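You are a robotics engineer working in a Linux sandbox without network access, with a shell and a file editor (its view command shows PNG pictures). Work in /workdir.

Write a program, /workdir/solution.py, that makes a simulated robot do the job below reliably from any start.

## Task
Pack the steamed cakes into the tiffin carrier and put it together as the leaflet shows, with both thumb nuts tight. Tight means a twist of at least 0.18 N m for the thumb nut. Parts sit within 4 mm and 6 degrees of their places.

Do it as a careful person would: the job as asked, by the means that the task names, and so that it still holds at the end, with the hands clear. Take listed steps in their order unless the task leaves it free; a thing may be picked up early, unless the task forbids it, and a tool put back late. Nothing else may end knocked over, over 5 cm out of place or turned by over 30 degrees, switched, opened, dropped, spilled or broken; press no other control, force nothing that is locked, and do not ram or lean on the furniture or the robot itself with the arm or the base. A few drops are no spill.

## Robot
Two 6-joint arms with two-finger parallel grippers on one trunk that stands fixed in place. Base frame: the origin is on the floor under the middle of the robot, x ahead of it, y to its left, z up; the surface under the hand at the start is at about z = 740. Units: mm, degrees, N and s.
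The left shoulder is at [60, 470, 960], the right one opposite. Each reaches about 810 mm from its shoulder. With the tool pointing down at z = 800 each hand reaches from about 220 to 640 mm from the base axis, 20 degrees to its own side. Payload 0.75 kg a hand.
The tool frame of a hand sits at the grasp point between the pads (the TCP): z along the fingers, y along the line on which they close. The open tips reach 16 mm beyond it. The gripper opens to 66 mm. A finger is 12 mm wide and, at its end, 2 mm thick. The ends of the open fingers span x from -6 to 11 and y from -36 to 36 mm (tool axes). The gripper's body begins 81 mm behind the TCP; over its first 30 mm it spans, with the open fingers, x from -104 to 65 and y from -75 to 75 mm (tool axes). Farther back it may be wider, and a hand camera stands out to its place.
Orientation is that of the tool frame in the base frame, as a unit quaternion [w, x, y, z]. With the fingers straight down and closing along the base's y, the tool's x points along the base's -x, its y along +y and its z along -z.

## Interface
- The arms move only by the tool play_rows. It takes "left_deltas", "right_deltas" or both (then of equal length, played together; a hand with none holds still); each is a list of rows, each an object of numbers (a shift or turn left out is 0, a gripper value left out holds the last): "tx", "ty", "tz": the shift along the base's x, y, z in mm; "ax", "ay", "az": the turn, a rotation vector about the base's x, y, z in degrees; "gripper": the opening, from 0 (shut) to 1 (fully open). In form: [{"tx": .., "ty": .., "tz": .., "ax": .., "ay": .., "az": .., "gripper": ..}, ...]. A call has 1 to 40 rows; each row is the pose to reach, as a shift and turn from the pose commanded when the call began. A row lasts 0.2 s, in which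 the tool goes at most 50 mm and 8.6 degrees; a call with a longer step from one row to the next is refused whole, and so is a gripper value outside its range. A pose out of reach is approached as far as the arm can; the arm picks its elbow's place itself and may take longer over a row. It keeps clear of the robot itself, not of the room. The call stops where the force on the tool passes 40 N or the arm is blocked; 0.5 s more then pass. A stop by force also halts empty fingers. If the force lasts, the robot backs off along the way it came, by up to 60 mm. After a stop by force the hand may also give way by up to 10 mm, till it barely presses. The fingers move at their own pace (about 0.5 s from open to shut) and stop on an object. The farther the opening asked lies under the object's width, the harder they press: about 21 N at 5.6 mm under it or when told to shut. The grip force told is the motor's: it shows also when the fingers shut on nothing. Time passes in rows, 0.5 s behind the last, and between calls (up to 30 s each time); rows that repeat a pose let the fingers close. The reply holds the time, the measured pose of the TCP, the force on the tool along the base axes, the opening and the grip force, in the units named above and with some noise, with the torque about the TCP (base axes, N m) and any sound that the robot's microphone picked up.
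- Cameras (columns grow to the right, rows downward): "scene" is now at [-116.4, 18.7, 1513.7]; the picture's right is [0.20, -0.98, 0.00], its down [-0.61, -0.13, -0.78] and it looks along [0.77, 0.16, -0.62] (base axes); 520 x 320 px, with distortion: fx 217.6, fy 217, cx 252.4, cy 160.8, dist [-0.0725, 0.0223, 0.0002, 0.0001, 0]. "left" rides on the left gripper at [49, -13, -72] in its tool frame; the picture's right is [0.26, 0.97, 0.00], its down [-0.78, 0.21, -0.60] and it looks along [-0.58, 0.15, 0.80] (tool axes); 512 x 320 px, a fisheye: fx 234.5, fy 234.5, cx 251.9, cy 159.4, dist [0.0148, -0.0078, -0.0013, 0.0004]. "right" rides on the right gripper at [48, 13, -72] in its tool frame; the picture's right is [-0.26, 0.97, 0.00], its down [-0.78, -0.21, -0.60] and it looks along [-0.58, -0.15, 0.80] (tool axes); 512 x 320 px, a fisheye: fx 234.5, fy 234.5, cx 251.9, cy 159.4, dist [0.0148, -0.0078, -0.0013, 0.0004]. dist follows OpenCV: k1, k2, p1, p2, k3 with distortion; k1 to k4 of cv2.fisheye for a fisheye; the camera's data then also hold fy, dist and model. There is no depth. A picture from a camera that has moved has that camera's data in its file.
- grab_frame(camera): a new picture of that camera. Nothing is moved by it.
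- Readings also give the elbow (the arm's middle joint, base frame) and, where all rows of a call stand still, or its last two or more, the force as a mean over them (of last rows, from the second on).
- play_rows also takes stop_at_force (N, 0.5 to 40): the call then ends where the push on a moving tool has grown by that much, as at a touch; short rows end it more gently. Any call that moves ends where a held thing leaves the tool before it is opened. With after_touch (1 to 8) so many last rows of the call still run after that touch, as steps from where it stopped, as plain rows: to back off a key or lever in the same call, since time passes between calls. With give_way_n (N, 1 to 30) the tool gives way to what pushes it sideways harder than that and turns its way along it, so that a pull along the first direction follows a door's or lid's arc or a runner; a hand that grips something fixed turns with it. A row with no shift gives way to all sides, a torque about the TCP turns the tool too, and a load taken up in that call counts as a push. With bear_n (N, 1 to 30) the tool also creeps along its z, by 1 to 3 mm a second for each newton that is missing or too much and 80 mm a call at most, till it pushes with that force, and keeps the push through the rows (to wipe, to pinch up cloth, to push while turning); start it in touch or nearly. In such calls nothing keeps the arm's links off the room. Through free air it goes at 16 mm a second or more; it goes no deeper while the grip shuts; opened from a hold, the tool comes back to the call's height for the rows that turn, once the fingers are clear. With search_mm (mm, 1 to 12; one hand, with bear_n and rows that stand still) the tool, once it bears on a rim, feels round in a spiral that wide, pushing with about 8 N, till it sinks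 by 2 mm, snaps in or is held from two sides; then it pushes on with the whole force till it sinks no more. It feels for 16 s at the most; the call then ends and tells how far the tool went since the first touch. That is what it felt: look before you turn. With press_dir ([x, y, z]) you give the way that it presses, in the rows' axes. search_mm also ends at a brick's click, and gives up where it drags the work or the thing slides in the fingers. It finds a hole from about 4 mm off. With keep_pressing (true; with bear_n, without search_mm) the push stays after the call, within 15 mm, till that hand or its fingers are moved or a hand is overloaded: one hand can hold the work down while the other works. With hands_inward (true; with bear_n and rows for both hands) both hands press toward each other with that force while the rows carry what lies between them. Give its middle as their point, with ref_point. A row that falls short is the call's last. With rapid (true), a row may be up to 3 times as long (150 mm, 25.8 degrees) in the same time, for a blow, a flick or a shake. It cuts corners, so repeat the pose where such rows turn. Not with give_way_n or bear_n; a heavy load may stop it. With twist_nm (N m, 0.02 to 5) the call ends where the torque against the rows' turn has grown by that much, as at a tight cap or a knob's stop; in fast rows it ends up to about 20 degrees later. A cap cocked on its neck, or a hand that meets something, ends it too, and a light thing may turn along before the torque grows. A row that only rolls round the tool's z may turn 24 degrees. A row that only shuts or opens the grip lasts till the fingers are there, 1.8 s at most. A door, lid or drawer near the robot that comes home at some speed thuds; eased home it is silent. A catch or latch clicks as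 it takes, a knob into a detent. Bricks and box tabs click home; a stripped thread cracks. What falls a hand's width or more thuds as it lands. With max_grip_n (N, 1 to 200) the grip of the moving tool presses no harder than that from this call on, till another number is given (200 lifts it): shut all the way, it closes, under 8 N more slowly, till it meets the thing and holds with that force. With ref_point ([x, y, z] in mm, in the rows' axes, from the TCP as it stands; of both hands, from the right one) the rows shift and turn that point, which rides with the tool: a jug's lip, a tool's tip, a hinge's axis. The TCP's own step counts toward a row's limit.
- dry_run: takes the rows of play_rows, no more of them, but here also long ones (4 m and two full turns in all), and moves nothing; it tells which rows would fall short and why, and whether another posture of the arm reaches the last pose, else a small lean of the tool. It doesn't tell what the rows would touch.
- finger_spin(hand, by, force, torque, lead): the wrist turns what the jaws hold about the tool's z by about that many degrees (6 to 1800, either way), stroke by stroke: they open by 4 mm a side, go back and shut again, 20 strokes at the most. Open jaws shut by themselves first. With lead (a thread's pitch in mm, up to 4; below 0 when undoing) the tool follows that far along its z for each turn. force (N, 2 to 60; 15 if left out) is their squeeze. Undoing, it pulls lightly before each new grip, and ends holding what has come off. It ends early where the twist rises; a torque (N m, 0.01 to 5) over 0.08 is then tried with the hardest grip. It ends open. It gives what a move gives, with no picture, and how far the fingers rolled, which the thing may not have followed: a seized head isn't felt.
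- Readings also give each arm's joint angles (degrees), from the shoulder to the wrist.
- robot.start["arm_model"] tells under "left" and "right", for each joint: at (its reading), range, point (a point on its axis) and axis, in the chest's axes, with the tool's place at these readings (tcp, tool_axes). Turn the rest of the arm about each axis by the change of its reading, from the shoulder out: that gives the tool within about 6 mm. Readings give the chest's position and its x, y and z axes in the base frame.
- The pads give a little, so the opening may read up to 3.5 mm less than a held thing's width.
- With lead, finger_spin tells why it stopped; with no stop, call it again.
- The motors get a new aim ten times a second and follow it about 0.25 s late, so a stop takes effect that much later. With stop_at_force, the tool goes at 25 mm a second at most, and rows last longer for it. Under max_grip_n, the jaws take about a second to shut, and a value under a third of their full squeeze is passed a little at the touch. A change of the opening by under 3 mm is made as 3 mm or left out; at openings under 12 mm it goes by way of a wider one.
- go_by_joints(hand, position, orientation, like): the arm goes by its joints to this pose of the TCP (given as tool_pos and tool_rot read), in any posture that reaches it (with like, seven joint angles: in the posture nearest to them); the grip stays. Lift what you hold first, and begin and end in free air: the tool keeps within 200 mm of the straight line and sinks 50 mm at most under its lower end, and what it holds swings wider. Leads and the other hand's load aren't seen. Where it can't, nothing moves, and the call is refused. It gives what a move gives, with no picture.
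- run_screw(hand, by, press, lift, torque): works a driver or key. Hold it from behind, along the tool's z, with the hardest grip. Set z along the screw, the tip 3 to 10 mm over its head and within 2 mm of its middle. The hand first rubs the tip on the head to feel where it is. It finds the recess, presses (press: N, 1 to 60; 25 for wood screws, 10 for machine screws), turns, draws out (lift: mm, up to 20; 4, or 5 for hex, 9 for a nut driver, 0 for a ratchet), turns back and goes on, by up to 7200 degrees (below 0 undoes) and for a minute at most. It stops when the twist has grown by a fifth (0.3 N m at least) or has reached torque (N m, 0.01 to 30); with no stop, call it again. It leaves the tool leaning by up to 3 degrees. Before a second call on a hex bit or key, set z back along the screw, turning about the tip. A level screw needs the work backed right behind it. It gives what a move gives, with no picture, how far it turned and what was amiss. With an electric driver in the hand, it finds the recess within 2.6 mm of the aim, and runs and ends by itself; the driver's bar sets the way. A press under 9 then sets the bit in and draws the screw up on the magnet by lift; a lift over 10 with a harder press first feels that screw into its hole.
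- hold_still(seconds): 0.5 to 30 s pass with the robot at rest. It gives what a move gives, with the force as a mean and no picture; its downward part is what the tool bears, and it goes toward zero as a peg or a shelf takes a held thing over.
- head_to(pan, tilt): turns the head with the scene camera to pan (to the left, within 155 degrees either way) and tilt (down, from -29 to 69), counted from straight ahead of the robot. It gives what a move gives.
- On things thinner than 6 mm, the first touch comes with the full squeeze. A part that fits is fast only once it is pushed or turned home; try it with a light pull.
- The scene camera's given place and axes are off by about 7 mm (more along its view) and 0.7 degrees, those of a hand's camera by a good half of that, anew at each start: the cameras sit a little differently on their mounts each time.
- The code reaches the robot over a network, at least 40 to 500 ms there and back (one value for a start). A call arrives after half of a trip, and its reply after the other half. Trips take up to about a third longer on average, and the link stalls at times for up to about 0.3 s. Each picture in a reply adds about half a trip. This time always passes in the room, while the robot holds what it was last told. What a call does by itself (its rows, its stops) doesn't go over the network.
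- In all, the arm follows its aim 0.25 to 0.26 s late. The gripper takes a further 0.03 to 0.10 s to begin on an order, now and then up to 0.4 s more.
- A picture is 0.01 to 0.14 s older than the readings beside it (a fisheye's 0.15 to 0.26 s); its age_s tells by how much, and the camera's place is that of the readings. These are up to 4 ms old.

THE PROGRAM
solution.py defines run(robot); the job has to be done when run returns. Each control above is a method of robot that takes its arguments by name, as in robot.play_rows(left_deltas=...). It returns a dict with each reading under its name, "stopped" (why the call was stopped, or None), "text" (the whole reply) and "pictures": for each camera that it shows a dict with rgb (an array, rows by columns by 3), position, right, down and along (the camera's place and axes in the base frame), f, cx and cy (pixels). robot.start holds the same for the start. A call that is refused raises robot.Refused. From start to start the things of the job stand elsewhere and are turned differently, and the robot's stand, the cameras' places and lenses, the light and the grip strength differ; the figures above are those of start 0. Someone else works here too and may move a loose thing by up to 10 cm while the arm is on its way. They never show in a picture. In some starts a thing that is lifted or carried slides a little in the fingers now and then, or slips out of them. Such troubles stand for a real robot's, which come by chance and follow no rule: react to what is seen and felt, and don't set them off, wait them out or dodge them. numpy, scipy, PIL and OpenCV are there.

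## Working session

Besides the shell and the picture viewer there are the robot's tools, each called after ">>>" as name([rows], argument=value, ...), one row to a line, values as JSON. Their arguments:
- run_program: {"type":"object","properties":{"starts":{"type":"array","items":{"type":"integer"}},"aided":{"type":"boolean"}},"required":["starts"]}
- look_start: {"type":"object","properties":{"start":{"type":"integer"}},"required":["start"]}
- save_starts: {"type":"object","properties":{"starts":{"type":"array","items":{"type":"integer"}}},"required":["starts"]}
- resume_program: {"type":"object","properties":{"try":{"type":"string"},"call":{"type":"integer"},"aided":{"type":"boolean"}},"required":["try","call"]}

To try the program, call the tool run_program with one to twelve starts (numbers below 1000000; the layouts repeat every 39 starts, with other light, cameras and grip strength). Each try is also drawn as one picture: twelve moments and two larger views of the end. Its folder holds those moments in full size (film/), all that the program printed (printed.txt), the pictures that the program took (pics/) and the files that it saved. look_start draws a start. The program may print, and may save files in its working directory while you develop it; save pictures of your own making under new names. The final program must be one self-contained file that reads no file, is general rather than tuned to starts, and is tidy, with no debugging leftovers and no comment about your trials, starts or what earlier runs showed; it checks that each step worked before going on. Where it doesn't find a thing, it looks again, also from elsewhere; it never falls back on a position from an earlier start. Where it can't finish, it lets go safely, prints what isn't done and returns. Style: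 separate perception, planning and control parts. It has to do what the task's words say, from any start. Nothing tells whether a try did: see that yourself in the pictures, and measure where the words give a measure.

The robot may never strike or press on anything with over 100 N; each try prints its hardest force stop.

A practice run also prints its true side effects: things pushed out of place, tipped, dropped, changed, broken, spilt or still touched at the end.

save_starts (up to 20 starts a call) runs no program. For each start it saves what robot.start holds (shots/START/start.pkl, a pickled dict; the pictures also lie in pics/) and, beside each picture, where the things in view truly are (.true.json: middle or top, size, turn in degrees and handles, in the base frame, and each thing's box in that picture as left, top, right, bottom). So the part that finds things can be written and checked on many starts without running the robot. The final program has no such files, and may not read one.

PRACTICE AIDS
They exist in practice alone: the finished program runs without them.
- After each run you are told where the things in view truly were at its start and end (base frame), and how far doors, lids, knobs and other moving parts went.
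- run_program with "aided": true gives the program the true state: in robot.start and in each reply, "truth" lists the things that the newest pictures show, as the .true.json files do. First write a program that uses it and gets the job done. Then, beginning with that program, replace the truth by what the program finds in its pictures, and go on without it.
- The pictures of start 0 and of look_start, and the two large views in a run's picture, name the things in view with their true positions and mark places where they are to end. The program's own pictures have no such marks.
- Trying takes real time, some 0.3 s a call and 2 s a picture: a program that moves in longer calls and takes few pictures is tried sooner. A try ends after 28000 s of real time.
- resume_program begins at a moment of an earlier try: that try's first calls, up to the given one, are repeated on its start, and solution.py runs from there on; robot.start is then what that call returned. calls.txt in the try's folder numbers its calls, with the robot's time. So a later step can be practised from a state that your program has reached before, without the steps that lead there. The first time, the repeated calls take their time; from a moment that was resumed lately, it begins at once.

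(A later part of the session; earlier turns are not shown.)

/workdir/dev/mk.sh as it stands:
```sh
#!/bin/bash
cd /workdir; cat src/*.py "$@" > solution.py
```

```bash
cd /workdir && cat src/g_plan.py src/h_control.py
```

```text
# ======================================================================================
# Planning: grasps, free space, ways, and where to put things down
# ======================================================================================

DOWN = np.diag([-1.0, 1.0, -1.0])
BACK_OFF = pose((0, 0, -45))        # from a grasp to where the hand takes its last look
LIFT = 30.0
NUT_GRASP_HEIGHT = 22.5
STROKE = 90.0                       # the open fingers would meet the handle in a longer one
MOST_LEAN = 56.0
HANDLE_GRIP = pose(51 * UP)

Grip = namedtuple("Grip", "opening release least most force")
GRIPS = {"pan": Grip(30, 20, 1, 9, 200), "cover": Grip(46, 34, 15, 24, 200), "handle": Grip(42, 30, 11, 20, 200),
         "nut": Grip(46, 33, 21, 28, 200), "cake": Grip(60, 48, 29, 44, 4)}
Seat = namedtuple("Seat", "parent local")
Transfer = namedtuple("Transfer", "cost arm grasp opening goal seat")


def tool_turn(yaw, lean=0.0):
    """The tool pointing down with its camera side at yaw + 180; a lean swings its body to that side."""
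    return about(2, yaw) @ about(1, -np.asarray(lean)) @ DOWN


def spun(count):
    """That many poses, turned evenly about z."""
    return pose(rotation=about(2, np.arange(count) * 360 / count))


def grasp_table(family):
    """Tool poses in a thing's own frame, and what each costs when the thing is to be fitted with it.

    Parts with lugs are best held so that the camera sees the holes.
    """
    def at(height, yaw, lean, depth=8, side=3):
        return pose(height * UP, tool_turn(yaw, lean)) @ pose((-side, 0, -depth))

    if family == "pan":
        table = [(pose(PAN_WALL * heading(s * angle) + 42 * UP, tool_turn(s * (angle + 90), lean)),
                  ((angle - 38) / 20) ** 2 + ((lean + 33) / 11) ** 2 + 9 * (s < 0) if angle < 80 and -50 < lean < 0 else np.inf)
                 for s in SIDES for angle in (38, 55, 72, 90, 115, 142) for lean in (-54, -42, -30, -15, 0, 25)]
    elif family == "cover":
        table = [(at(15.5, yaw, lean), ((yaw - 90) / 35) ** 2 + ((lean + 15) / 25) ** 2)
                 for yaw in range(0, 180, 15) for lean in (-36, -24, -12, 0, 15, 30)]
    elif family == "handle":
        table = [(at(HANDLE_GRIP[2, 3], 0, lean), ((lean + 30) / 15) ** 2) for lean in (-42, -32, -22, -10, 0, 15, 30)]
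    elif family == "nut":
        table = [(at(9.5, 0, lean, 12, 2 * (lean != 0)), np.inf if lean else 0) for lean in range(-135, 136, 9)]
    else:
        table = [(at(23, 0, lean), ((lean + 8) / 30) ** 2 if abs(lean) < 45 else np.inf) for lean in range(-132, 133, 11)]
    return tuple(np.array(column) for column in zip(*table))


GRASPS = {family: grasp_table(family) for family in GRIPS}


def steady_pose(thing):
    """The thing's pose; for a round one, without the turn about its own axis that no picture shows."""
    return pose(thing.place, swing(UP, thing.pose[:3, 2])) if thing.small else thing.pose


def entry_height(thing, seat):
    """How far over its seat a thing meets the tips of the rods, or a cake the rim of its pan."""
    if thing.family == "cake":
        return PAN_HEIGHT - PLATE
    return ROD_TOP - seat.local[2, 3] - (PAN_HEIGHT - PLATE) * (thing.family == "pan")


def hover_height(thing, seat):
    """How far over its seat a thing is clear of the carrier."""
    return entry_height(thing, seat) + (PAN_HEIGHT + 10 if thing.family == "pan" else 18)


@functools.lru_cache(maxsize=None)
def hand_points(name, gap):
    """Points on a hand in its tool frame, and how much room each needs besides."""
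    fingers = gripper_solids(gap)
    near, far = skin_of(fingers, 4), skin_of(fingers, 9)
    side = -13 if name == "left" else 13
    body = skin_of([box((-25, 25), (-75, 75), (-111, -81), "robot"), box((-104, -25), (-25, 25), (-150, -100), "robot"),
                    box((25, 65), (side - 20, side + 20), (-111, -60), "robot")], 11)
    points = np.vstack([near[near[:, 2] > -14], far[far[:, 2] <= -14]])
    return np.vstack([points, body]), np.r_[np.zeros(len(points)), np.full(len(body), 4.0)]


@functools.lru_cache(maxsize=None)
def coarse_skin(kind):
    return skin_of(SOLIDS[kind], 7)


class Space:
    """The free space over the table, leaving out one thing and what rides on it."""

    ENOUGH, LIMB = 24.0, 42.0

    def __init__(self, scene, ignored=None):
        self.to_board = inverse(scene.board.pose)
        others = [thing for thing in scene.things[2:] if not thing.rides_on(ignored)]
        self.points = np.vstack([apply(thing.pose, SKINS[thing.kind]) for thing in others] + [np.zeros((1, 3))])
        self.tree = cKDTree(self.points, balanced_tree=False, compact_nodes=False)

    def distance(self, points, within, floor=True):
        """From each point to the nearest thing, the leaflet behind the board, or the floor under it."""
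        x, y, z = np.moveaxis(apply(self.to_board, points), -1, 0)
        result = np.minimum(self.tree.query(points, distance_upper_bound=within)[0], within)
        result = np.minimum(result, np.maximum.reduce([195 - y, np.abs(x) - 340, z - 260]))
        beside = np.maximum(np.abs(x) - BOARD_HALF[0], np.abs(y) - BOARD_HALF[1])
        return np.minimum(result, 1.6 * (z + np.clip(beside - 3, 0, BOARD_Z - TABLE_Z))) if floor else result

    def room(self, arm, poses, gap, load=None):
        """The least clearance of the arm, and of the thing it holds, at each of these tool poses."""
        points, needs = hand_points(arm.name, round(gap))
        if load is not None:
            extra = apply(load.local, coarse_skin(load.kind))
            points, needs = np.vstack([points, extra]), np.r_[needs, np.zeros(len(extra))]
        _, elbow, wrist, tcp = arm.chain.links(arm.chain.joints(poses))
        limb = np.concatenate([np.linspace(elbow, wrist, 9), np.linspace(wrist, (wrist + 1.5 * tcp) / 2.5, 6)[:4]])
        return np.minimum((self.distance(apply(poses, points), self.ENOUGH + 4) - needs).min(-1),
                          self.distance(limb, self.ENOUGH + self.LIMB).min(0) - self.LIMB).clip(None, self.ENOUGH)


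def crowding(room):
    """What it costs to work with so little clearance."""
    return 36 / room - 36 / Space.ENOUGH if room > 2 else 60 - 10 * room if room > -3 else np.inf


def strain(arm, poses):
    """What each tool pose costs for being near the ends of the joints' ranges; inf beyond them."""
    joints = arm.joints_for(poses)
    slack = arm.chain.slack(joints)
    lean = 180 - tilt_of(poses)
    cost = 3 * (np.maximum(1 - slack / 20, 0) ** 2).sum(-1) + (joints[..., 3] / 70) ** 2 + (lean / 40) ** 4 + np.maximum(lean - 46, 0) / 2
    return np.where((slack.min(-1) < 0) | (lean > MOST_LEAN), np.inf, cost)


def approach_strain(arm, poses):
    return np.maximum.reduce([strain(arm, p) for p in (poses, poses @ BACK_OFF, raised(poses, LIFT))])


def column_strain(arm, poses, height):
    return np.maximum(strain(arm, poses), strain(arm, raised(poses, height)))


def onward_costs(arm, thing, spots, seat):
    """What it would cost at least to fit the thing from each of these poses, if nothing stood in the way."""
    (grasps, costs), spins = GRASPS[thing.family], spun(12 if thing.small else 2)
    if seat is not None:
        costs = costs + column_strain(arm, seat.parent.pose @ seat.local @ spins @ grasps[:, None], hover_height(thing, seat)).min(1)
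    usable = np.isfinite(costs)
    return (approach_strain(arm, spots[:, None, None] @ (spins[:, None] @ grasps[usable])) + costs[usable]).min((1, 2), initial=np.inf)


def travel(arm, poses):
    """A small cost for the time that it takes to get to each pose."""
    return np.abs((arm.joints_for(poses) - arm.linkage.joints) * [2, 2, 2, 1, 1, 1]).max(-1) / 200


def cheapest(bounds, extra, patience=150):
    """The least sum of a bound and its extra cost, and its index; extras are worked out only as needed."""
    best = np.inf, None
    for count, flat in enumerate(np.argsort(bounds, axis=None)[:10 * patience]):
        index = np.unravel_index(flat, bounds.shape)
        if bounds[index] >= best[0] or count > patience and best[1] is not None:
            break
        cost = bounds[index] + extra(*index)
        if cost < best[0]:
            best = cost, index
    return best


def easing(length):
    """The shares of a move done after each row, for one that would take so many rows at full speed."""
    count = int(length) + (3 if length > 1 else 1)
    speeds = np.minimum(np.minimum(np.arange(count), np.arange(count)[::-1]) + 0.6, 1.3) if count > 4 else np.ones(count)
    return np.cumsum(speeds) / speeds.sum()


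def glide(a, b, pace=1.0):
    """The poses of a straight move, one a row."""
    step = step_between(a, b)
    return np.array([moved(a, share * step) for share in easing(max(norm(step[:3]) / 36, norm(step[3:]) / 6.5) / pace)])


def step_sizes(poses):
    """The shift and the turn from each pose to the next."""
    cosine = ((poses[1:, :3, :3] * poses[:-1, :3, :3]).sum((1, 2)) - 1) / 2
    return norm(np.diff(poses[:, :3, 3], axis=0), axis=1), np.degrees(np.arccos(np.clip(cosine, -1, 1)))


def detour(chain, ends, height, swerve):
    """Joint angles along a way between two poses: up to a height, over with a swerve at its middle, and down."""
    rises = np.maximum(height - ends[:, 2, 3], 0)
    up, down = (chain.joints(raised(end, np.linspace(0, rise, int(rise / 15) + 1 + (rise > 0)))) for end, rise in zip(ends, rises))
    middle = (up[-1] + down[-1]) / 2
    bump = wrap(chain.joints(shifted(chain.tool(middle), swerve)) - middle) if norm(swerve) else np.zeros(6)
    count = int(((np.abs(up[-1] - down[-1]) + 3 * np.abs(bump)) / [2, 2, 3, 5, 5, 8]).max()) + 2
    over = np.linspace(up[-1], down[-1], count) + np.outer(np.sin(np.linspace(0, np.pi, count)), bump)
    joints = np.vstack([up[:-1], over, down[-2::-1]])
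    return joints.clip(np.minimum(chain.LOW, joints[[0, -1]].min(0)), np.maximum(chain.HIGH, joints[[0, -1]].max(0)))


def clear_way(scene, arm, target, gap):
    """The poses, one a row, of the lowest way to the target that keeps clear of everything; None if there is none."""
    space, chain, ends = Space(scene, arm.held), arm.chain, np.array([arm.pose, target])
    heights = np.arange(np.clip(ends[:, 2, 3].min(), 1000 if scene.missing else 0, 1100), 1110, 30)
    swerves = [(0, 0, 0), (-70, 0, 0), (-140, 0, 0), (-70, 0, 70), (-210, 0, 0), (-100, 100, 0), (-100, -100, 0)]
    best = -np.inf, None, None
    for swerve, height in itertools.product(swerves, heights):
        joints = detour(chain, ends, height, swerve)
        poses = chain.tool(joints)
        room, (shifts, turns) = space.room(arm, poses, gap, arm.held), step_sizes(poses)
        gone = np.r_[0, np.cumsum(shifts + turns)]
        wanted = np.minimum(np.minimum(room[0] + 0.08 * gone, room[-1] + 0.08 * (gone[-1] - gone)), 22) - 3
        spare = (room - wanted).min()
        if spare > best[0] + 0.5:
            speeds = np.clip(1.5 * np.minimum(room[1:], room[:-1]), 12, 36)
            best = spare, joints, np.r_[0, np.cumsum(np.maximum(shifts / speeds, turns / 6.5) + 1e-6)]
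        if spare >= 0 or best[0] > -5 and height == heights[-1]:
            break
    spare, joints, rows = best
    if spare < -12:
        return None
    return chain.tool(np.column_stack([np.interp(rows[-1] * easing(rows[-1]), rows, angles) for angles in joints.T]))


class Mover:
    """Weighs the ways in which one arm can take one thing, where it is or from another pose, and set it down."""

    def __init__(self, space, arm, thing, rng, origin=None):
        self.space, self.arm, self.thing, self.grip = space, arm, thing, GRIPS[thing.family]
        self.spins = spun(24 if thing.small else 2)
        self.holding = arm.held is thing and origin is None
        self.opening = self.grip.release + 4 if thing.place[2] > BOARD_Z + 10 and origin is None else self.grip.opening
        if self.holding:
            self.grasps = self.takes = inverse(thing.local)[None]
            self.fit_costs = self.take_costs = np.zeros(1)
            if thing.family in ("nut", "cake") and 180 - tilt_of(self.grasps[0]) > (4 if thing.family == "nut" else 52):
                self.fit_costs = np.full(1, np.inf)
        else:
            self.grasps, self.fit_costs = GRASPS[thing.family]
            self.take_costs, self.takes = self.weigh_takes(steady_pose(thing) if origin is None else origin, rng)

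    def weigh_takes(self, origin, rng):
        """For each grasp the cost of taking the thing, and the grasp as it is best turned.

        The handle may also be taken askew, since it swings into line as the fingers shut.
        """
        turns = self.spins
        if self.thing.family == "handle":
            turns = (HANDLE_GRIP @ pose(rotation=about(0, [0, -10, 10, -20, 20])) @ inverse(HANDLE_GRIP) @ turns[:, None]).reshape(-1, 4, 4)
        takes = turns @ self.grasps[:, None]
        poses = origin @ takes
        bounds = approach_strain(self.arm, poses) + travel(self.arm, poses) + (poses[..., 2, 1] / (0.3 if self.thing.small else 0.13)) ** 2
        bounds += rng.uniform(0, self.thing.failures, bounds.shape)

        def extra(at):
            return crowding(self.space.room(self.arm, np.array([at, at @ pose((0, 0, -22)), at @ BACK_OFF, raised(at, LIFT)]),
                                            self.opening).min())

        found = [cheapest(row, lambda k: extra(options[k]), 8) for row, options in zip(bounds, poses)]
        return np.array([cost for cost, _ in found]), np.array([row[index or 0] for row, (_, index) in zip(takes, found)])

    def column_crowding(self, at, height):
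        heights = np.linspace(0, height ** 0.5, 3 + int(height / 40)) ** 2
        return crowding(self.space.room(self.arm, raised(at, heights), self.grip.release).min())

    def seat_goals(self, seat):
        """The poses in which the thing sits right, and the tool's for each grasp and each of those."""
        goals = seat.parent.pose @ seat.local @ spun(36 if self.thing.small else 2)
        return goals, goals @ self.grasps[:, None]

    def fit(self, seat):
        """The best transfer straight to the seat."""
        goals, poses = self.seat_goals(seat)
        height = hover_height(self.thing, seat)
        bounds = (self.take_costs + self.fit_costs)[:, None] + column_strain(self.arm, poses, height)
        bounds += travel(self.arm, poses) * self.holding
        cost, index = cheapest(bounds, lambda g, k: self.column_crowding(poses[g, k], height), 300)
        return Transfer(cost, self.arm, self.takes[index[0]], self.opening, goals[index[1]], seat) if index else None

    def resting_poses(self):
        """Poses on a flat floor to let the thing go in, with their costs: a tipped thing may be left to rock or lie."""
        tips = {0: 0.0}
        if self.thing.small and (tilt_of(self.thing.pose) > 38 or self.holding):
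            lying = 80 if self.thing.family == "cake" else 90
            tips.update({s * tip: cost for s in SIDES for tip, cost in ((9, 1.5), (18, 5), (lying, 30))})
        poses = pose(rotation=about(1, np.array(list(tips))))
< truncated lines 290-331 >
...""Decides on the next transfer, on where the frame is to stand, and on where to look from."""

    def __init__(self, scene):
        self.scene, self.arms, self.fitter = scene, scene.rig.arms, scene.rig.left
        self.rng = np.random.default_rng(0)

    def transfer(self, thing, seat=None, keep_out=np.zeros((0, 2))):
        """The next transfer that gets a thing to its seat, by way of a spot on the board if need be.

        Without a seat, it gets the thing away from the keep_out points.
        """
        space = Space(self.scene, thing)
        holder = next((arm for arm in self.arms if arm.held is thing), None)
        movers = [Mover(space, arm, thing, self.rng) for arm in self.arms if holder in (None, arm)]
        direct = movers[0].fit(seat) if seat and movers[0].arm is self.fitter else None
        if direct and direct.cost < (30 if holder else 14):
            return direct
        movers = [mover for mover in movers if np.isfinite(mover.take_costs).any()]
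        spots, costs = free_spots(self.scene, space, thing, keep_out)
        costs = costs + norm(spots[:, :3, 3] - thing.place, axis=1) / 250 + 3
        for rest in thing.rests:
            costs += 8 * (norm(spot_marks(spots) - spot_marks(rest[None]), axis=1) < 25)
        for count in (30, 150) if len(spots) else ():
            options = [self.stopover(mover, spots[near], costs[near], seat)
                       for mover in movers for near in [self.shortlist(spots, costs, mover.arm, count)]]
            if any(options):
                return min(filter(None, options + [direct]), key=lambda option: option.cost)
        return direct

    def shortlist(self, spots, costs, arm, count):
        """The indices of some good spots, well apart, in reach of this arm and of the one that fits things."""
        for user in (arm, self.fitter):
            reach = norm(spots[:, :2, 3] - user.chain.shoulder[:2], axis=1)
            costs = costs + (np.maximum(reach - 540, 0) / 50) ** 2 + (np.maximum(330 - reach, 0) / 50) ** 2
        marks, chosen = spot_marks(spots), []
        while len(chosen) < count and np.isfinite(costs).any():
            chosen.append(costs.argmin())
            costs = np.where(norm(marks - marks[chosen[-1]], axis=1) < 22, np.inf, costs)
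        return chosen

    def stopover(self, mover, spots, costs, seat):
        """The best transfer to one of the spots, counting what it costs to go on from there."""
        detoured = 25 + np.abs(norm(spots[:, :2, 3] - self.fitter.chain.shoulder[:2], axis=1) - 450) / 10
        onward, checked = np.minimum(onward_costs(self.fitter, mover.thing, spots, seat), detoured), set()
        while True:
            option, k = mover.park(spots, costs + onward)
            if option is None or k in checked or len(checked) == 12:
                return option
            checked.add(k)
            fitter = Mover(mover.space, self.fitter, mover.thing, self.rng, spots[k])
            cost = getattr(fitter.fit(seat), "cost", np.inf) if seat else min(fitter.take_costs + fitter.fit_costs)
            onward[k] = np.clip(cost - 5, onward[k], detoured[k])

    def site(self, fixed):
        """Where the frame should stand for the fitting arm to turn both nuts.

        Gives that pose, the things in the way there (none of the fixed ones), and the ground it passes over.
        """
        frame, shoulder = self.scene.frame, self.fitter.chain.shoulder
        steps = np.array(list(itertools.product(np.arange(-195, 61, 15), np.arange(-60, 391, 15), (0, -15, 15, -30, 30))))
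        sites = pose(frame.place + steps * [1, 1, 0], about(2, yaw_of(frame.pose) + steps[:, 2]))
        reach = norm(apply(sites, [(s * SPAN, 0, 0) for s in SIDES])[..., :2] - shoulder[:2], axis=2)
        corners = apply(sites, list(itertools.product((-94, 94), (-67, 67), [0])))
        bounds = (np.maximum(reach.max(1) - 525, 0) / 10) ** 2 + (np.maximum(380 - reach.min(1), 0) / 20) ** 2
        bounds += (np.minimum(self.scene.inset(corners).min(1), 0) / 8) ** 2 + (np.minimum(sites[:, 1, 3] - 250, 0) / 40) ** 2
        bounds += 2 * steps.any(1) + norm(steps[:, :2], axis=1) / 120 + (steps[:, 2] / 15) ** 2
        loose = [thing for thing in self.scene.things[2:] if not thing.rides_on(frame)]
        trees = [cKDTree(apply(thing.pose, coarse_skin(thing.kind))[:, :2]) for thing in loose]
        sole = np.array(list(itertools.product(np.linspace(-94, 94, 17), np.linspace(-67, 67, 13), [0])))

        def passage(k):
            ground = apply(glide(frame.pose, sites[k]), sole).reshape(-1, 3)
            fresh = ground[(np.abs(apply(inverse(frame.pose), ground)[:, :2]) > [97, 70]).any(1), :2]
            return ground[:, :2], [tree.query(fresh, distance_upper_bound=40)[0].min(initial=40) for tree in trees]

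        def extra(k):
            return sum((np.inf if thing in fixed else 3 if thing.small else 5) if gap < 12 else 15 / gap - 15 / 40
                       for thing, gap in zip(loose, passage(k)[1]))

        _, index = cheapest(bounds, extra, 600)
        ground, gaps = passage(index)
        return sites[index], [thing for thing, gap in zip(loose, gaps) if gap < 12], ground

    def haul_grasp(self, pan, site):
        """The grasp of the pan on the frame with which the frame is best slid to the site, or None."""
        arm, space = self.fitter, Space(self.scene, pan)
        mover = Mover(space, arm, pan, self.rng)
        beside = Space(self.scene, self.scene.frame)
        poses = np.array([moved(self.scene.frame.pose, share * step_between(self.scene.frame.pose, site))
                          for share in np.linspace(0, 1, 6)]) @ pan.local @ mover.takes[:, None]
        bounds = mover.take_costs + column_strain(arm, poses, 40).max(1) + mover.fit_costs.clip(0, 3)
        _, index = cheapest(bounds, lambda g: crowding(beside.room(arm, poses[g], GRIPS["pan"].release).min())
                            + mover.column_crowding(pan.pose @ mover.takes[g], 60))
        return None if index is None else mover.takes[index]

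    def viewpoint(self, point, height, arms=None, whim=0.0):
        """An arm, and a pose at least that high from which its camera has the point in view."""
        space, best = Space(self.scene), (np.inf, None, None)
        turns = tool_turn(np.arange(0, 360, 20)[:, None, None], np.array([-25, -10, 5, 20])[:, None])
        sights = turns[..., :3, 2] * np.cos(np.radians([8, 22]))[:, None] - turns[..., :3, 0] * np.sin(np.radians([8, 22]))[:, None]
        for arm in arms or self.arms:
            mounts = turns @ arm.told_mount[:3, 3]
            distance = (height + mounts[..., 2] - point[2]) / -sights[..., 2]
            poses = pose(point - distance[..., None] * sights - mounts, turns)
            bounds = strain(arm, poses) + 2 * travel(arm, poses) + distance / 60 + self.rng.uniform(0, whim, distance.shape)
            cost, index = cheapest(bounds, lambda *k: 3 * crowding(space.room(arm, poses[k][None], arm.gap)[0]), 30)
            if cost < best[0]:
                best = cost, arm, poses[index]
        return best[1:]

    def stroke_middle(self, nut, seat, near=None):
        """The tool's pose halfway through a stroke on a nut, with the fingers abreast of the handle.

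        Of the two, it is the one nearer to a given pose, or else the one that shows the carrier if the wrist allows.
        """
        place = apply(seat.parent.pose, [*nut.local[:2, 3], seat.local[2, 3]])
        facing, averted = pose(place + NUT_GRASP_HEIGHT * UP, tool_turn(bearing(seat.parent.place - place) + np.array([0, 180])))
        if near is not None:
            return facing if near[:3, 0] @ facing[:3, 0] > 0 else averted
        return facing if abs(self.fitter.joints_for(facing)[5]) + STROKE / 2 < Chain.HIGH[5] - 10 else averted

    def rest_pose(self, arm):
        return pose(arm.chain.shoulder + [270, 0, 70], tool_turn(0))

# ======================================================================================
# Control
# ======================================================================================

class Trouble(Exception):
    """A step did not work out, and may be tried again."""


class Lost(Exception):
    """A thing is not to be found."""


def row(step):
    return dict(zip(("tx", "ty", "tz", "ax", "ay", "az"), map(float, step)))


class Arm:
    """One arm: its estimated true pose, and moves that make up for the sag and friction of its joints."""

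    SOFTNESS = np.array([0.0, 0.174, 0.16, 0.96, 0.96, 0.0])    # how far each joint sags for the lever of the arm's weight
    FRICTION = np.array([0.25, 0.0, 0.12, 0.13, 0.15, 0.22])    # how far it trails its aim
    DRAG = np.array([0.0, 0.58, 0.42, 0.0, 0.0, 0.0])           # how much more, as a share of its sag
    DRIFT = np.array([0.8, 0.8, 0.8, 0.15, 0.15, 0.15])         # what the joints' errors do not explain
    FULL_GAP = 66.0

    def __init__(self, rig, name):
        self.rig, self.name, belief, start = rig, name, rig.belief, rig.robot.start
        self.chain = Chain(np.add(start["chest position"], start["arm_model"][name]["point"][1]))
        usual = pose(self.chain.shoulder * [1, 0.4, 0] + [350, 0, 850], DOWN)
        errors = np.linalg.solve(self.chain.jacobian(self.chain.joints(usual)), np.diag([4, 4, 3, 3, 3, 3]))
        self.linkage = belief.add(Linkage(self.chain), errors)
        self.hand = belief.add(Node(np.eye(4), self.linkage), self.DRIFT)
        self.gap, self.held = self.FULL_GAP, None
        self.update(start)
        self.aim = self.linkage.joints      # where the joints would rest without friction
        self.told_mount = inverse(self.linkage.read) @ camera_pose(start["pictures"][name])
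        self.camera = belief.add(Node(self.told_mount, self.hand), [3, 3, 3.5, 0.2, 0.2, 0.2])

    @property
    def pose(self):
        return self.hand.pose

    def update(self, reply):
        joints = np.delete(reply[self.name + "_joint angles"], 2)
        w, *xyz = reply[self.name + "_tool_rot"]
        if self.linkage.joints is not None:
            share = np.exp(-norm((joints - self.linkage.joints) / [40, 40, 60, 80, 80, 200]))
            self.hand.local = moved(np.eye(4), share * step_between(np.eye(4), self.hand.local))
            self.rig.belief.fade(self.hand, share)
            self.rig.belief.loosen(self.hand, self.DRIFT * np.sqrt(1 - share ** 2))
        self.linkage.joints = joints
        self.linkage.read = pose(reply[self.name + "_tool_pos"], Rotation.from_quat([*xyz, w]).as_matrix())
        self.gap = reply[self.name + "_finger_gap"]

    def joints_for(self, poses):
        """The joint readings at which the tool truly has these poses."""
        return self.chain.joints(np.asarray(poses) @ inverse(self.hand.local)) - self.linkage.local

    def sag(self, joints):
        """How far the arm's weight bends each joint."""
        _, elbow, wrist, tcp = self.chain.links(joints[..., None, :] + np.vstack([np.zeros(6), 0.1 * np.eye(6)]))
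        height = (0.27 * elbow + 0.67 * wrist + 0.06 * tcp)[..., 2]
        return self.SOFTNESS * (height[..., :1] - height[..., 1:]) / 0.1

    def command(self, joints):
        """The pose to be commanded for the joints to rest at these readings."""
        return self.chain.tool(joints - self.sag(joints))

    def play(self, rows, **options):
        stopped = self.rig.call("play_rows", **{self.name + "_deltas": rows}, **options)["stopped"]
        if stopped:
            self.aim = self.linkage.joints
        return stopped

    def follow(self, poses, gap=None, free=True):
        """Goes through the poses, one a row, pushing each joint a little ahead the way it moves.

        After a move through free air, the next one makes up for a part of what this one fell short.
        """
        joints = np.vstack([self.linkage.joints, self.joints_for(poses)])
        friction = self.FRICTION + self.DRAG * np.abs(self.sag(joints))
        push = np.tile(self.aim - joints[0], (len(joints), 1))
        for k in range(1, len(joints)):
            push[k] = np.clip(push[k - 1] + 8 * (joints[k] - joints[k - 1]), -friction[k], friction[k])
        aims = np.vstack([joints + push, joints[-1] + push[-1], joints[-1]])
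        shifts, turns = step_sizes(self.command(aims))
        parts = (np.maximum(shifts / 48, turns / 8.3) + 1).astype(int)
        aims = np.vstack([aims[0]] + [np.linspace(a, b, count + 1)[1:] for a, b, count in zip(aims, aims[1:], parts)])
        commands = self.command(aims)
        origin, rows = commands[0], []
        for index in range(1, len(aims)):
            step = step_between(origin, commands[index])
            rows.append(row(step) if gap is None else {**row(step), "gripper": gap / self.FULL_GAP})
            if len(rows) == 40 or norm(step[3:]) > 160 or index == len(aims) - 1:
                stopped = self.play(rows)
                if stopped:
                    raise Trouble(f"the {self.name} arm was stopped: {stopped}")
                self.aim, origin, rows = aims[index], commands[index], []
        self.aim = self.aim + 0.4 * free * (self.linkage.joints - self.aim)

    def move(self, target, pace=1.0, free=True):
        """Goes straight to a nearby pose."""
        self.follow(glide(self.pose, target, pace), free=free)

    def miss(self, target):
        """How far the tool is from a pose, in mm, with the height counting less and a degree as 1.5 mm."""
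        return norm(step_between(self.pose, target) * [1, 1, 0.3, 0.7, 0.7, 1.5])

    def settle(self, target, within, tries=2):
        """Goes to a nearby pose, and corrects what is amiss until it is that near."""
        for _ in range(tries):
            if self.miss(target) > within:
                self.move(target, 0.4)

    def roll(self, angle, step=23, **options):
        """Turns the last joint alone, clockwise for a tool that points down; tells why it stopped early, if it did."""
        count = int(abs(angle) // step) + 1
        turns = np.outer(np.arange(1, count + 1) * angle / count, self.command(self.aim)[:3, 2])
        self.aim = self.aim + angle * self.chain.sign * np.eye(6)[5]
        return self.play([row(np.r_[0, 0, 0, vector]) for vector in turns], **options)

    def grip(self, gap, force=200):
        self.play([{"gripper": gap / self.FULL_GAP}] * 2, max_grip_n=force)


class Rig:
    """The robot, with the belief about its arms kept up to date."""

    def __init__(self, robot):
        self.robot, self.belief = robot, Belief()
        self.left, self.right = self.arms = Arm(self, "left"), Arm(self, "right")
        self.troubles = Trouble, robot.Refused

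    def other(self, arm):
        return self.right if arm is self.left else self.left

    def call(self, control, **arguments):
        reply = getattr(self.robot, control)(**arguments)
        for arm in self.arms:
            arm.update(reply)
        return reply

    def picture(self, name):
        return self.robot.grab_frame(camera=name)["pictures"][name]
```

```bash
cd /workdir && dev/mk.sh dev/debug.py dev/full.py && python3 -c "import solution" && cp -r src old/src_v6 && echo ok
```

```text
ok
```

>>> run_program(starts=[0,3,8,13], aided=true)

```text
start 0: the program ran to its end; ended at 1696 s after 942 calls; force stops 0; side effects: none; picture: runs/019_start0/film.png
truly, at the start (base frame, mm): tiffin frame middle [550.0, 185.0, 842.0], turned -90.0 degrees; green tiffin pan middle [575.0, 403.0, 774.0], turned -90.0 degrees; green steamed cake middle [410.0, 596.0, 768.0], turned 114.0 degrees; green steamed cake middle [519.0, -180.0, 768.0], turned -94.0 degrees; yellow tiffin pan middle [575.0, -33.0, 774.0], turned -90.0 degrees; brown steamed cake middle [531.0, 554.0, 768.0], turned -176.0 degrees; brown steamed cake middle [610.0, -229.0, 768.0], turned 92.0 degrees; pink tiffin pan middle [393.0, 426.0, 774.0], turned 6.0 degrees; pink steamed cake middle [623.0, 565.0, 768.0], turned -167.0 degrees; pink steamed cake middle [349.0, -166.0, 768.0], turned 43.0 degrees; tiffin cover middle [417.0, -33.0, 760.0], turned -90.0 degrees; carrying handle middle [437.0, 185.0, 778.0], turned -90.0 degrees; thumb nut middle [326.0, 102.0, 749.0], turned 25.0 degrees; thumb nut middle [380.0, 147.0, 756.0], turned -90.0 degrees; black work board middle [495.0, 185.0, 744.0], turned -90.0 degrees
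truly, at the end (base frame, mm): tiffin frame middle [539.0, 298.0, 842.0], turned -91.0 degrees; green tiffin pan middle [538.0, 297.0, 790.0], turned -91.0 degrees; yellow tiffin pan middle [539.0, 298.0, 840.0], turned -91.0 degrees; pink tiffin pan middle [540.0, 297.0, 890.0], turned 89.0 degrees; tiffin cover middle [539.0, 297.0, 926.0], turned -92.0 degrees; carrying handle middle [538.0, 297.0, 948.0], turned -92.0 degrees; thumb nut middle [538.0, 222.0, 930.0], turned -145.0 degrees; thumb nut middle [540.0, 374.0, 930.0], turned -48.0 degrees; prayer mat middle [520.0, -395.0, 742.0], its own corners [[342.0, -277.0, 741.0], [342.0, -516.0, 741.0], [699.0, -519.0, 741.0], [699.0, -271.0, 741.0]], 100% lying open; black work board middle [496.0, 185.0, 744.0], turned -90.0 degrees
Trying again: the yellow pan does not sit right.
Trying again: the pink pan does not sit right.
Trying again: the nut does not go on the rods.
Trying again: the carrier is not where it was.
The carrier is packed and put together, and both thumb nuts are tight.
robot 1696s real 3255s cpu 132s calls 942 haul(-15,135,-0) reach535 gc/r:11 yp/r:11 bc/r:10 nut/l:6

start 3: the program ran to its end; ended at 1323 s after 661 calls; force stops 0; side effects: none; picture: runs/019_start3/film.png
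truly, at the start (base frame, mm): tiffin frame middle [545.0, 176.0, 842.0], turned -91.0 degrees; green tiffin pan middle [575.0, 393.0, 774.0], turned -91.0 degrees; green steamed cake middle [440.0, 597.0, 768.0], turned 91.0 degrees; green steamed cake middle [502.0, -222.0, 768.0], turned -77.0 degrees; yellow tiffin pan middle [566.0, -43.0, 774.0], turned -91.0 degrees; brown steamed cake middle [529.0, 529.0, 768.0], turned -178.0 degrees; brown steamed cake middle [568.0, -190.0, 768.0], turned -91.0 degrees; pink tiffin pan middle [384.0, 378.0, 774.0], turned -171.0 degrees; pink steamed cake middle [612.0, 553.0, 768.0], turned 154.0 degrees; pink steamed cake middle [372.0, -192.0, 768.0], turned 122.0 degrees; tiffin cover middle [408.0, -40.0, 760.0], turned -91.0 degrees; carrying handle middle [432.0, 178.0, 778.0], turned -91.0 degrees; thumb nut middle [377.0, 161.0, 756.0], turned -5.0 degrees; thumb nut middle [351.0, 113.0, 756.0], turned -165.0 degrees; black work board middle [490.0, 177.0, 744.0], turned -91.0 degrees; prayer mat middle [520.0, -395.0, 742.0], its own corners [[342.0, -277.0, 741.0], [342.0, -516.0, 741.0], [699.0, -519.0, 741.0], [699.0, -271.0, 741.0]], 100% lying open
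truly, at the end (base frame, mm): tiffin frame middle [555.0, 378.0, 842.0], turned -92.0 degrees; green tiffin pan middle [555.0, 379.0, 790.0], turned -92.0 degrees; yellow tiffin pan middle [555.0, 378.0, 840.0], turned -92.0 degrees; pink tiffin pan middle [554.0, 379.0, 890.0], turned 88.0 degrees; tiffin cover middle [554.0, 379.0, 926.0], turned -92.0 degrees; carrying handle middle [555.0, 376.0, 948.0], turned -92.0 degrees; thumb nut middle [558.0, 454.0, 930.0], turned -29.0 degrees; thumb nut middle [552.0, 302.0, 930.0], turned -172.0 degrees; prayer mat middle [520.0, -395.0, 742.0], its own corners [[342.0, -277.0, 741.0], [342.0, -516.0, 741.0], [699.0, -519.0, 741.0], [699.0, -271.0, 741.0]], 100% lying open; black work board middle [490.0, 177.0, 744.0], turned -91.0 degrees
Trying again: the left arm was stopped: stopped in row 4 (left hand): the held thing left the tool; the commanded pose is now the measured one.
The carrier is packed and put together, and both thumb nuts are tight.
robot 1323s real 2535s cpu 84s calls 661 haul(15,210,0) reach533 gc/r:10 yp/r:9 bc/r:9 pc/r:9

start 8: the program ran to its end; ended at 1178 s after 693 calls; force stops 0; side effects: none; picture: runs/019_start8/film.png
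truly, at the start (base frame, mm): tiffin frame middle [600.0, 85.0, 842.0], turned -90.0 degrees; green tiffin pan middle [612.0, 279.0, 774.0], turned 90.0 degrees; green steamed cake middle [424.0, 436.0, 768.0], turned 3.0 degrees; green steamed cake middle [541.0, -333.0, 768.0], turned -105.0 degrees; yellow tiffin pan middle [625.0, -133.0, 774.0], turned -90.0 degrees; brown steamed cake middle [416.0, 524.0, 763.0], turned 177.0 degrees; brown steamed cake middle [645.0, -265.0, 768.0], turned -34.0 degrees; pink tiffin pan middle [467.0, 303.0, 774.0], turned -90.0 degrees; pink steamed cake middle [609.0, 480.0, 768.0], turned 38.0 degrees; pink steamed cake middle [395.0, -287.0, 768.0], turned -14.0 degrees; tiffin cover middle [411.0, -125.0, 760.0], turned 62.0 degrees; carrying handle middle [487.0, 85.0, 778.0], turned -90.0 degrees; thumb nut middle [435.0, 95.0, 756.0], turned 166.0 degrees; thumb nut middle [405.0, 50.0, 756.0], turned 92.0 degrees; black work board middle [545.0, 85.0, 744.0], turned -90.0 degrees
truly, at the end (base frame, mm): tiffin frame middle [569.0, 420.0, 842.0], turned -92.0 degrees; green tiffin pan middle [568.0, 421.0, 790.0], turned 89.0 degrees; yellow tiffin pan middle [569.0, 421.0, 840.0], turned -92.0 degrees; pink tiffin pan middle [569.0, 420.0, 890.0], turned -92.0 degrees; tiffin cover middle [568.0, 421.0, 926.0], turned 88.0 degrees; carrying handle middle [568.0, 419.0, 948.0], turned -92.0 degrees; thumb nut middle [571.0, 496.0, 930.0], turned 76.0 degrees; thumb nut middle [567.0, 344.0, 931.0], turned -97.0 degrees; prayer mat middle [570.0, -495.0, 742.0], its own corners [[392.0, -377.0, 741.0], [392.0, -616.0, 741.0], [749.0, -619.0, 741.0], [749.0, -371.0, 741.0]], 100% lying open
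Trying again: the cover does not sit right.
The carrier is packed and put together, and both thumb nuts are tight.
robot 1178s real 2176s cpu 94s calls 693 pp/l:10 pc/l:7 haul(-30,345,-0) reach521 gc/r:9 yp/r:15 bc/r:8 pc/r:8

start 13: the program ran to its end; ended at 1483 s after 687 calls; force stops 0; side effects: none; picture: runs/019_start13/film.png
truly, at the start (base frame, mm): tiffin frame middle [500.0, 135.0, 842.0], turned -90.0 degrees; green tiffin pan middle [525.0, 353.0, 774.0], turned -90.0 degrees; green steamed cake middle [312.0, 513.0, 768.0], turned 122.0 degrees; green steamed cake middle [445.0, -230.0, 768.0], turned -90.0 degrees; yellow tiffin pan middle [525.0, -83.0, 774.0], turned -90.0 degrees; brown steamed cake middle [531.0, 545.0, 768.0], turned 76.0 degrees; brown steamed cake middle [550.0, -221.0, 768.0], turned 81.0 degrees; pink tiffin pan middle [356.0, 369.0, 774.0], turned -84.0 degrees; pink steamed cake middle [396.0, 588.0, 760.0], turned 1.0 degrees; pink steamed cake middle [348.0, -240.0, 768.0], turned 84.0 degrees; tiffin cover middle [367.0, -83.0, 760.0], turned -90.0 degrees; carrying handle middle [387.0, 135.0, 778.0], turned -90.0 degrees; thumb nut middle [311.0, 199.0, 756.0], turned 89.0 degrees; thumb nut middle [307.0, 88.0, 756.0], turned 109.0 degrees; black work board middle [445.0, 135.0, 744.0], turned -90.0 degrees
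truly, at the end (base frame, mm): tiffin frame middle [508.0, 277.0, 842.0], turned -91.0 degrees; green tiffin pan middle [509.0, 278.0, 790.0], turned -91.0 degrees; yellow tiffin pan middle [508.0, 277.0, 840.0], turned -92.0 degrees; pink tiffin pan middle [508.0, 277.0, 890.0], turned -92.0 degrees; tiffin cover middle [508.0, 276.0, 926.0], turned -92.0 degrees; carrying handle middle [509.0, 276.0, 948.0], turned -92.0 degrees; thumb nut middle [510.0, 353.0, 931.0], turned 43.0 degrees; thumb nut middle [506.0, 201.0, 930.0], turned -42.0 degrees; prayer mat middle [470.0, -445.0, 742.0], its own corners [[292.0, -327.0, 741.0], [292.0, -566.0, 741.0], [649.0, -569.0, 741.0], [649.0, -321.0, 741.0]], 100% lying open
Trying again: the cover does not sit right.
The carrier is packed and put together, and both thumb nuts are tight.
robot 1483s real 2665s cpu 90s calls 687 haul(15,150,0) reach528 gc/r:9 yp/r:8 bc/r:8 pc/r:8
```

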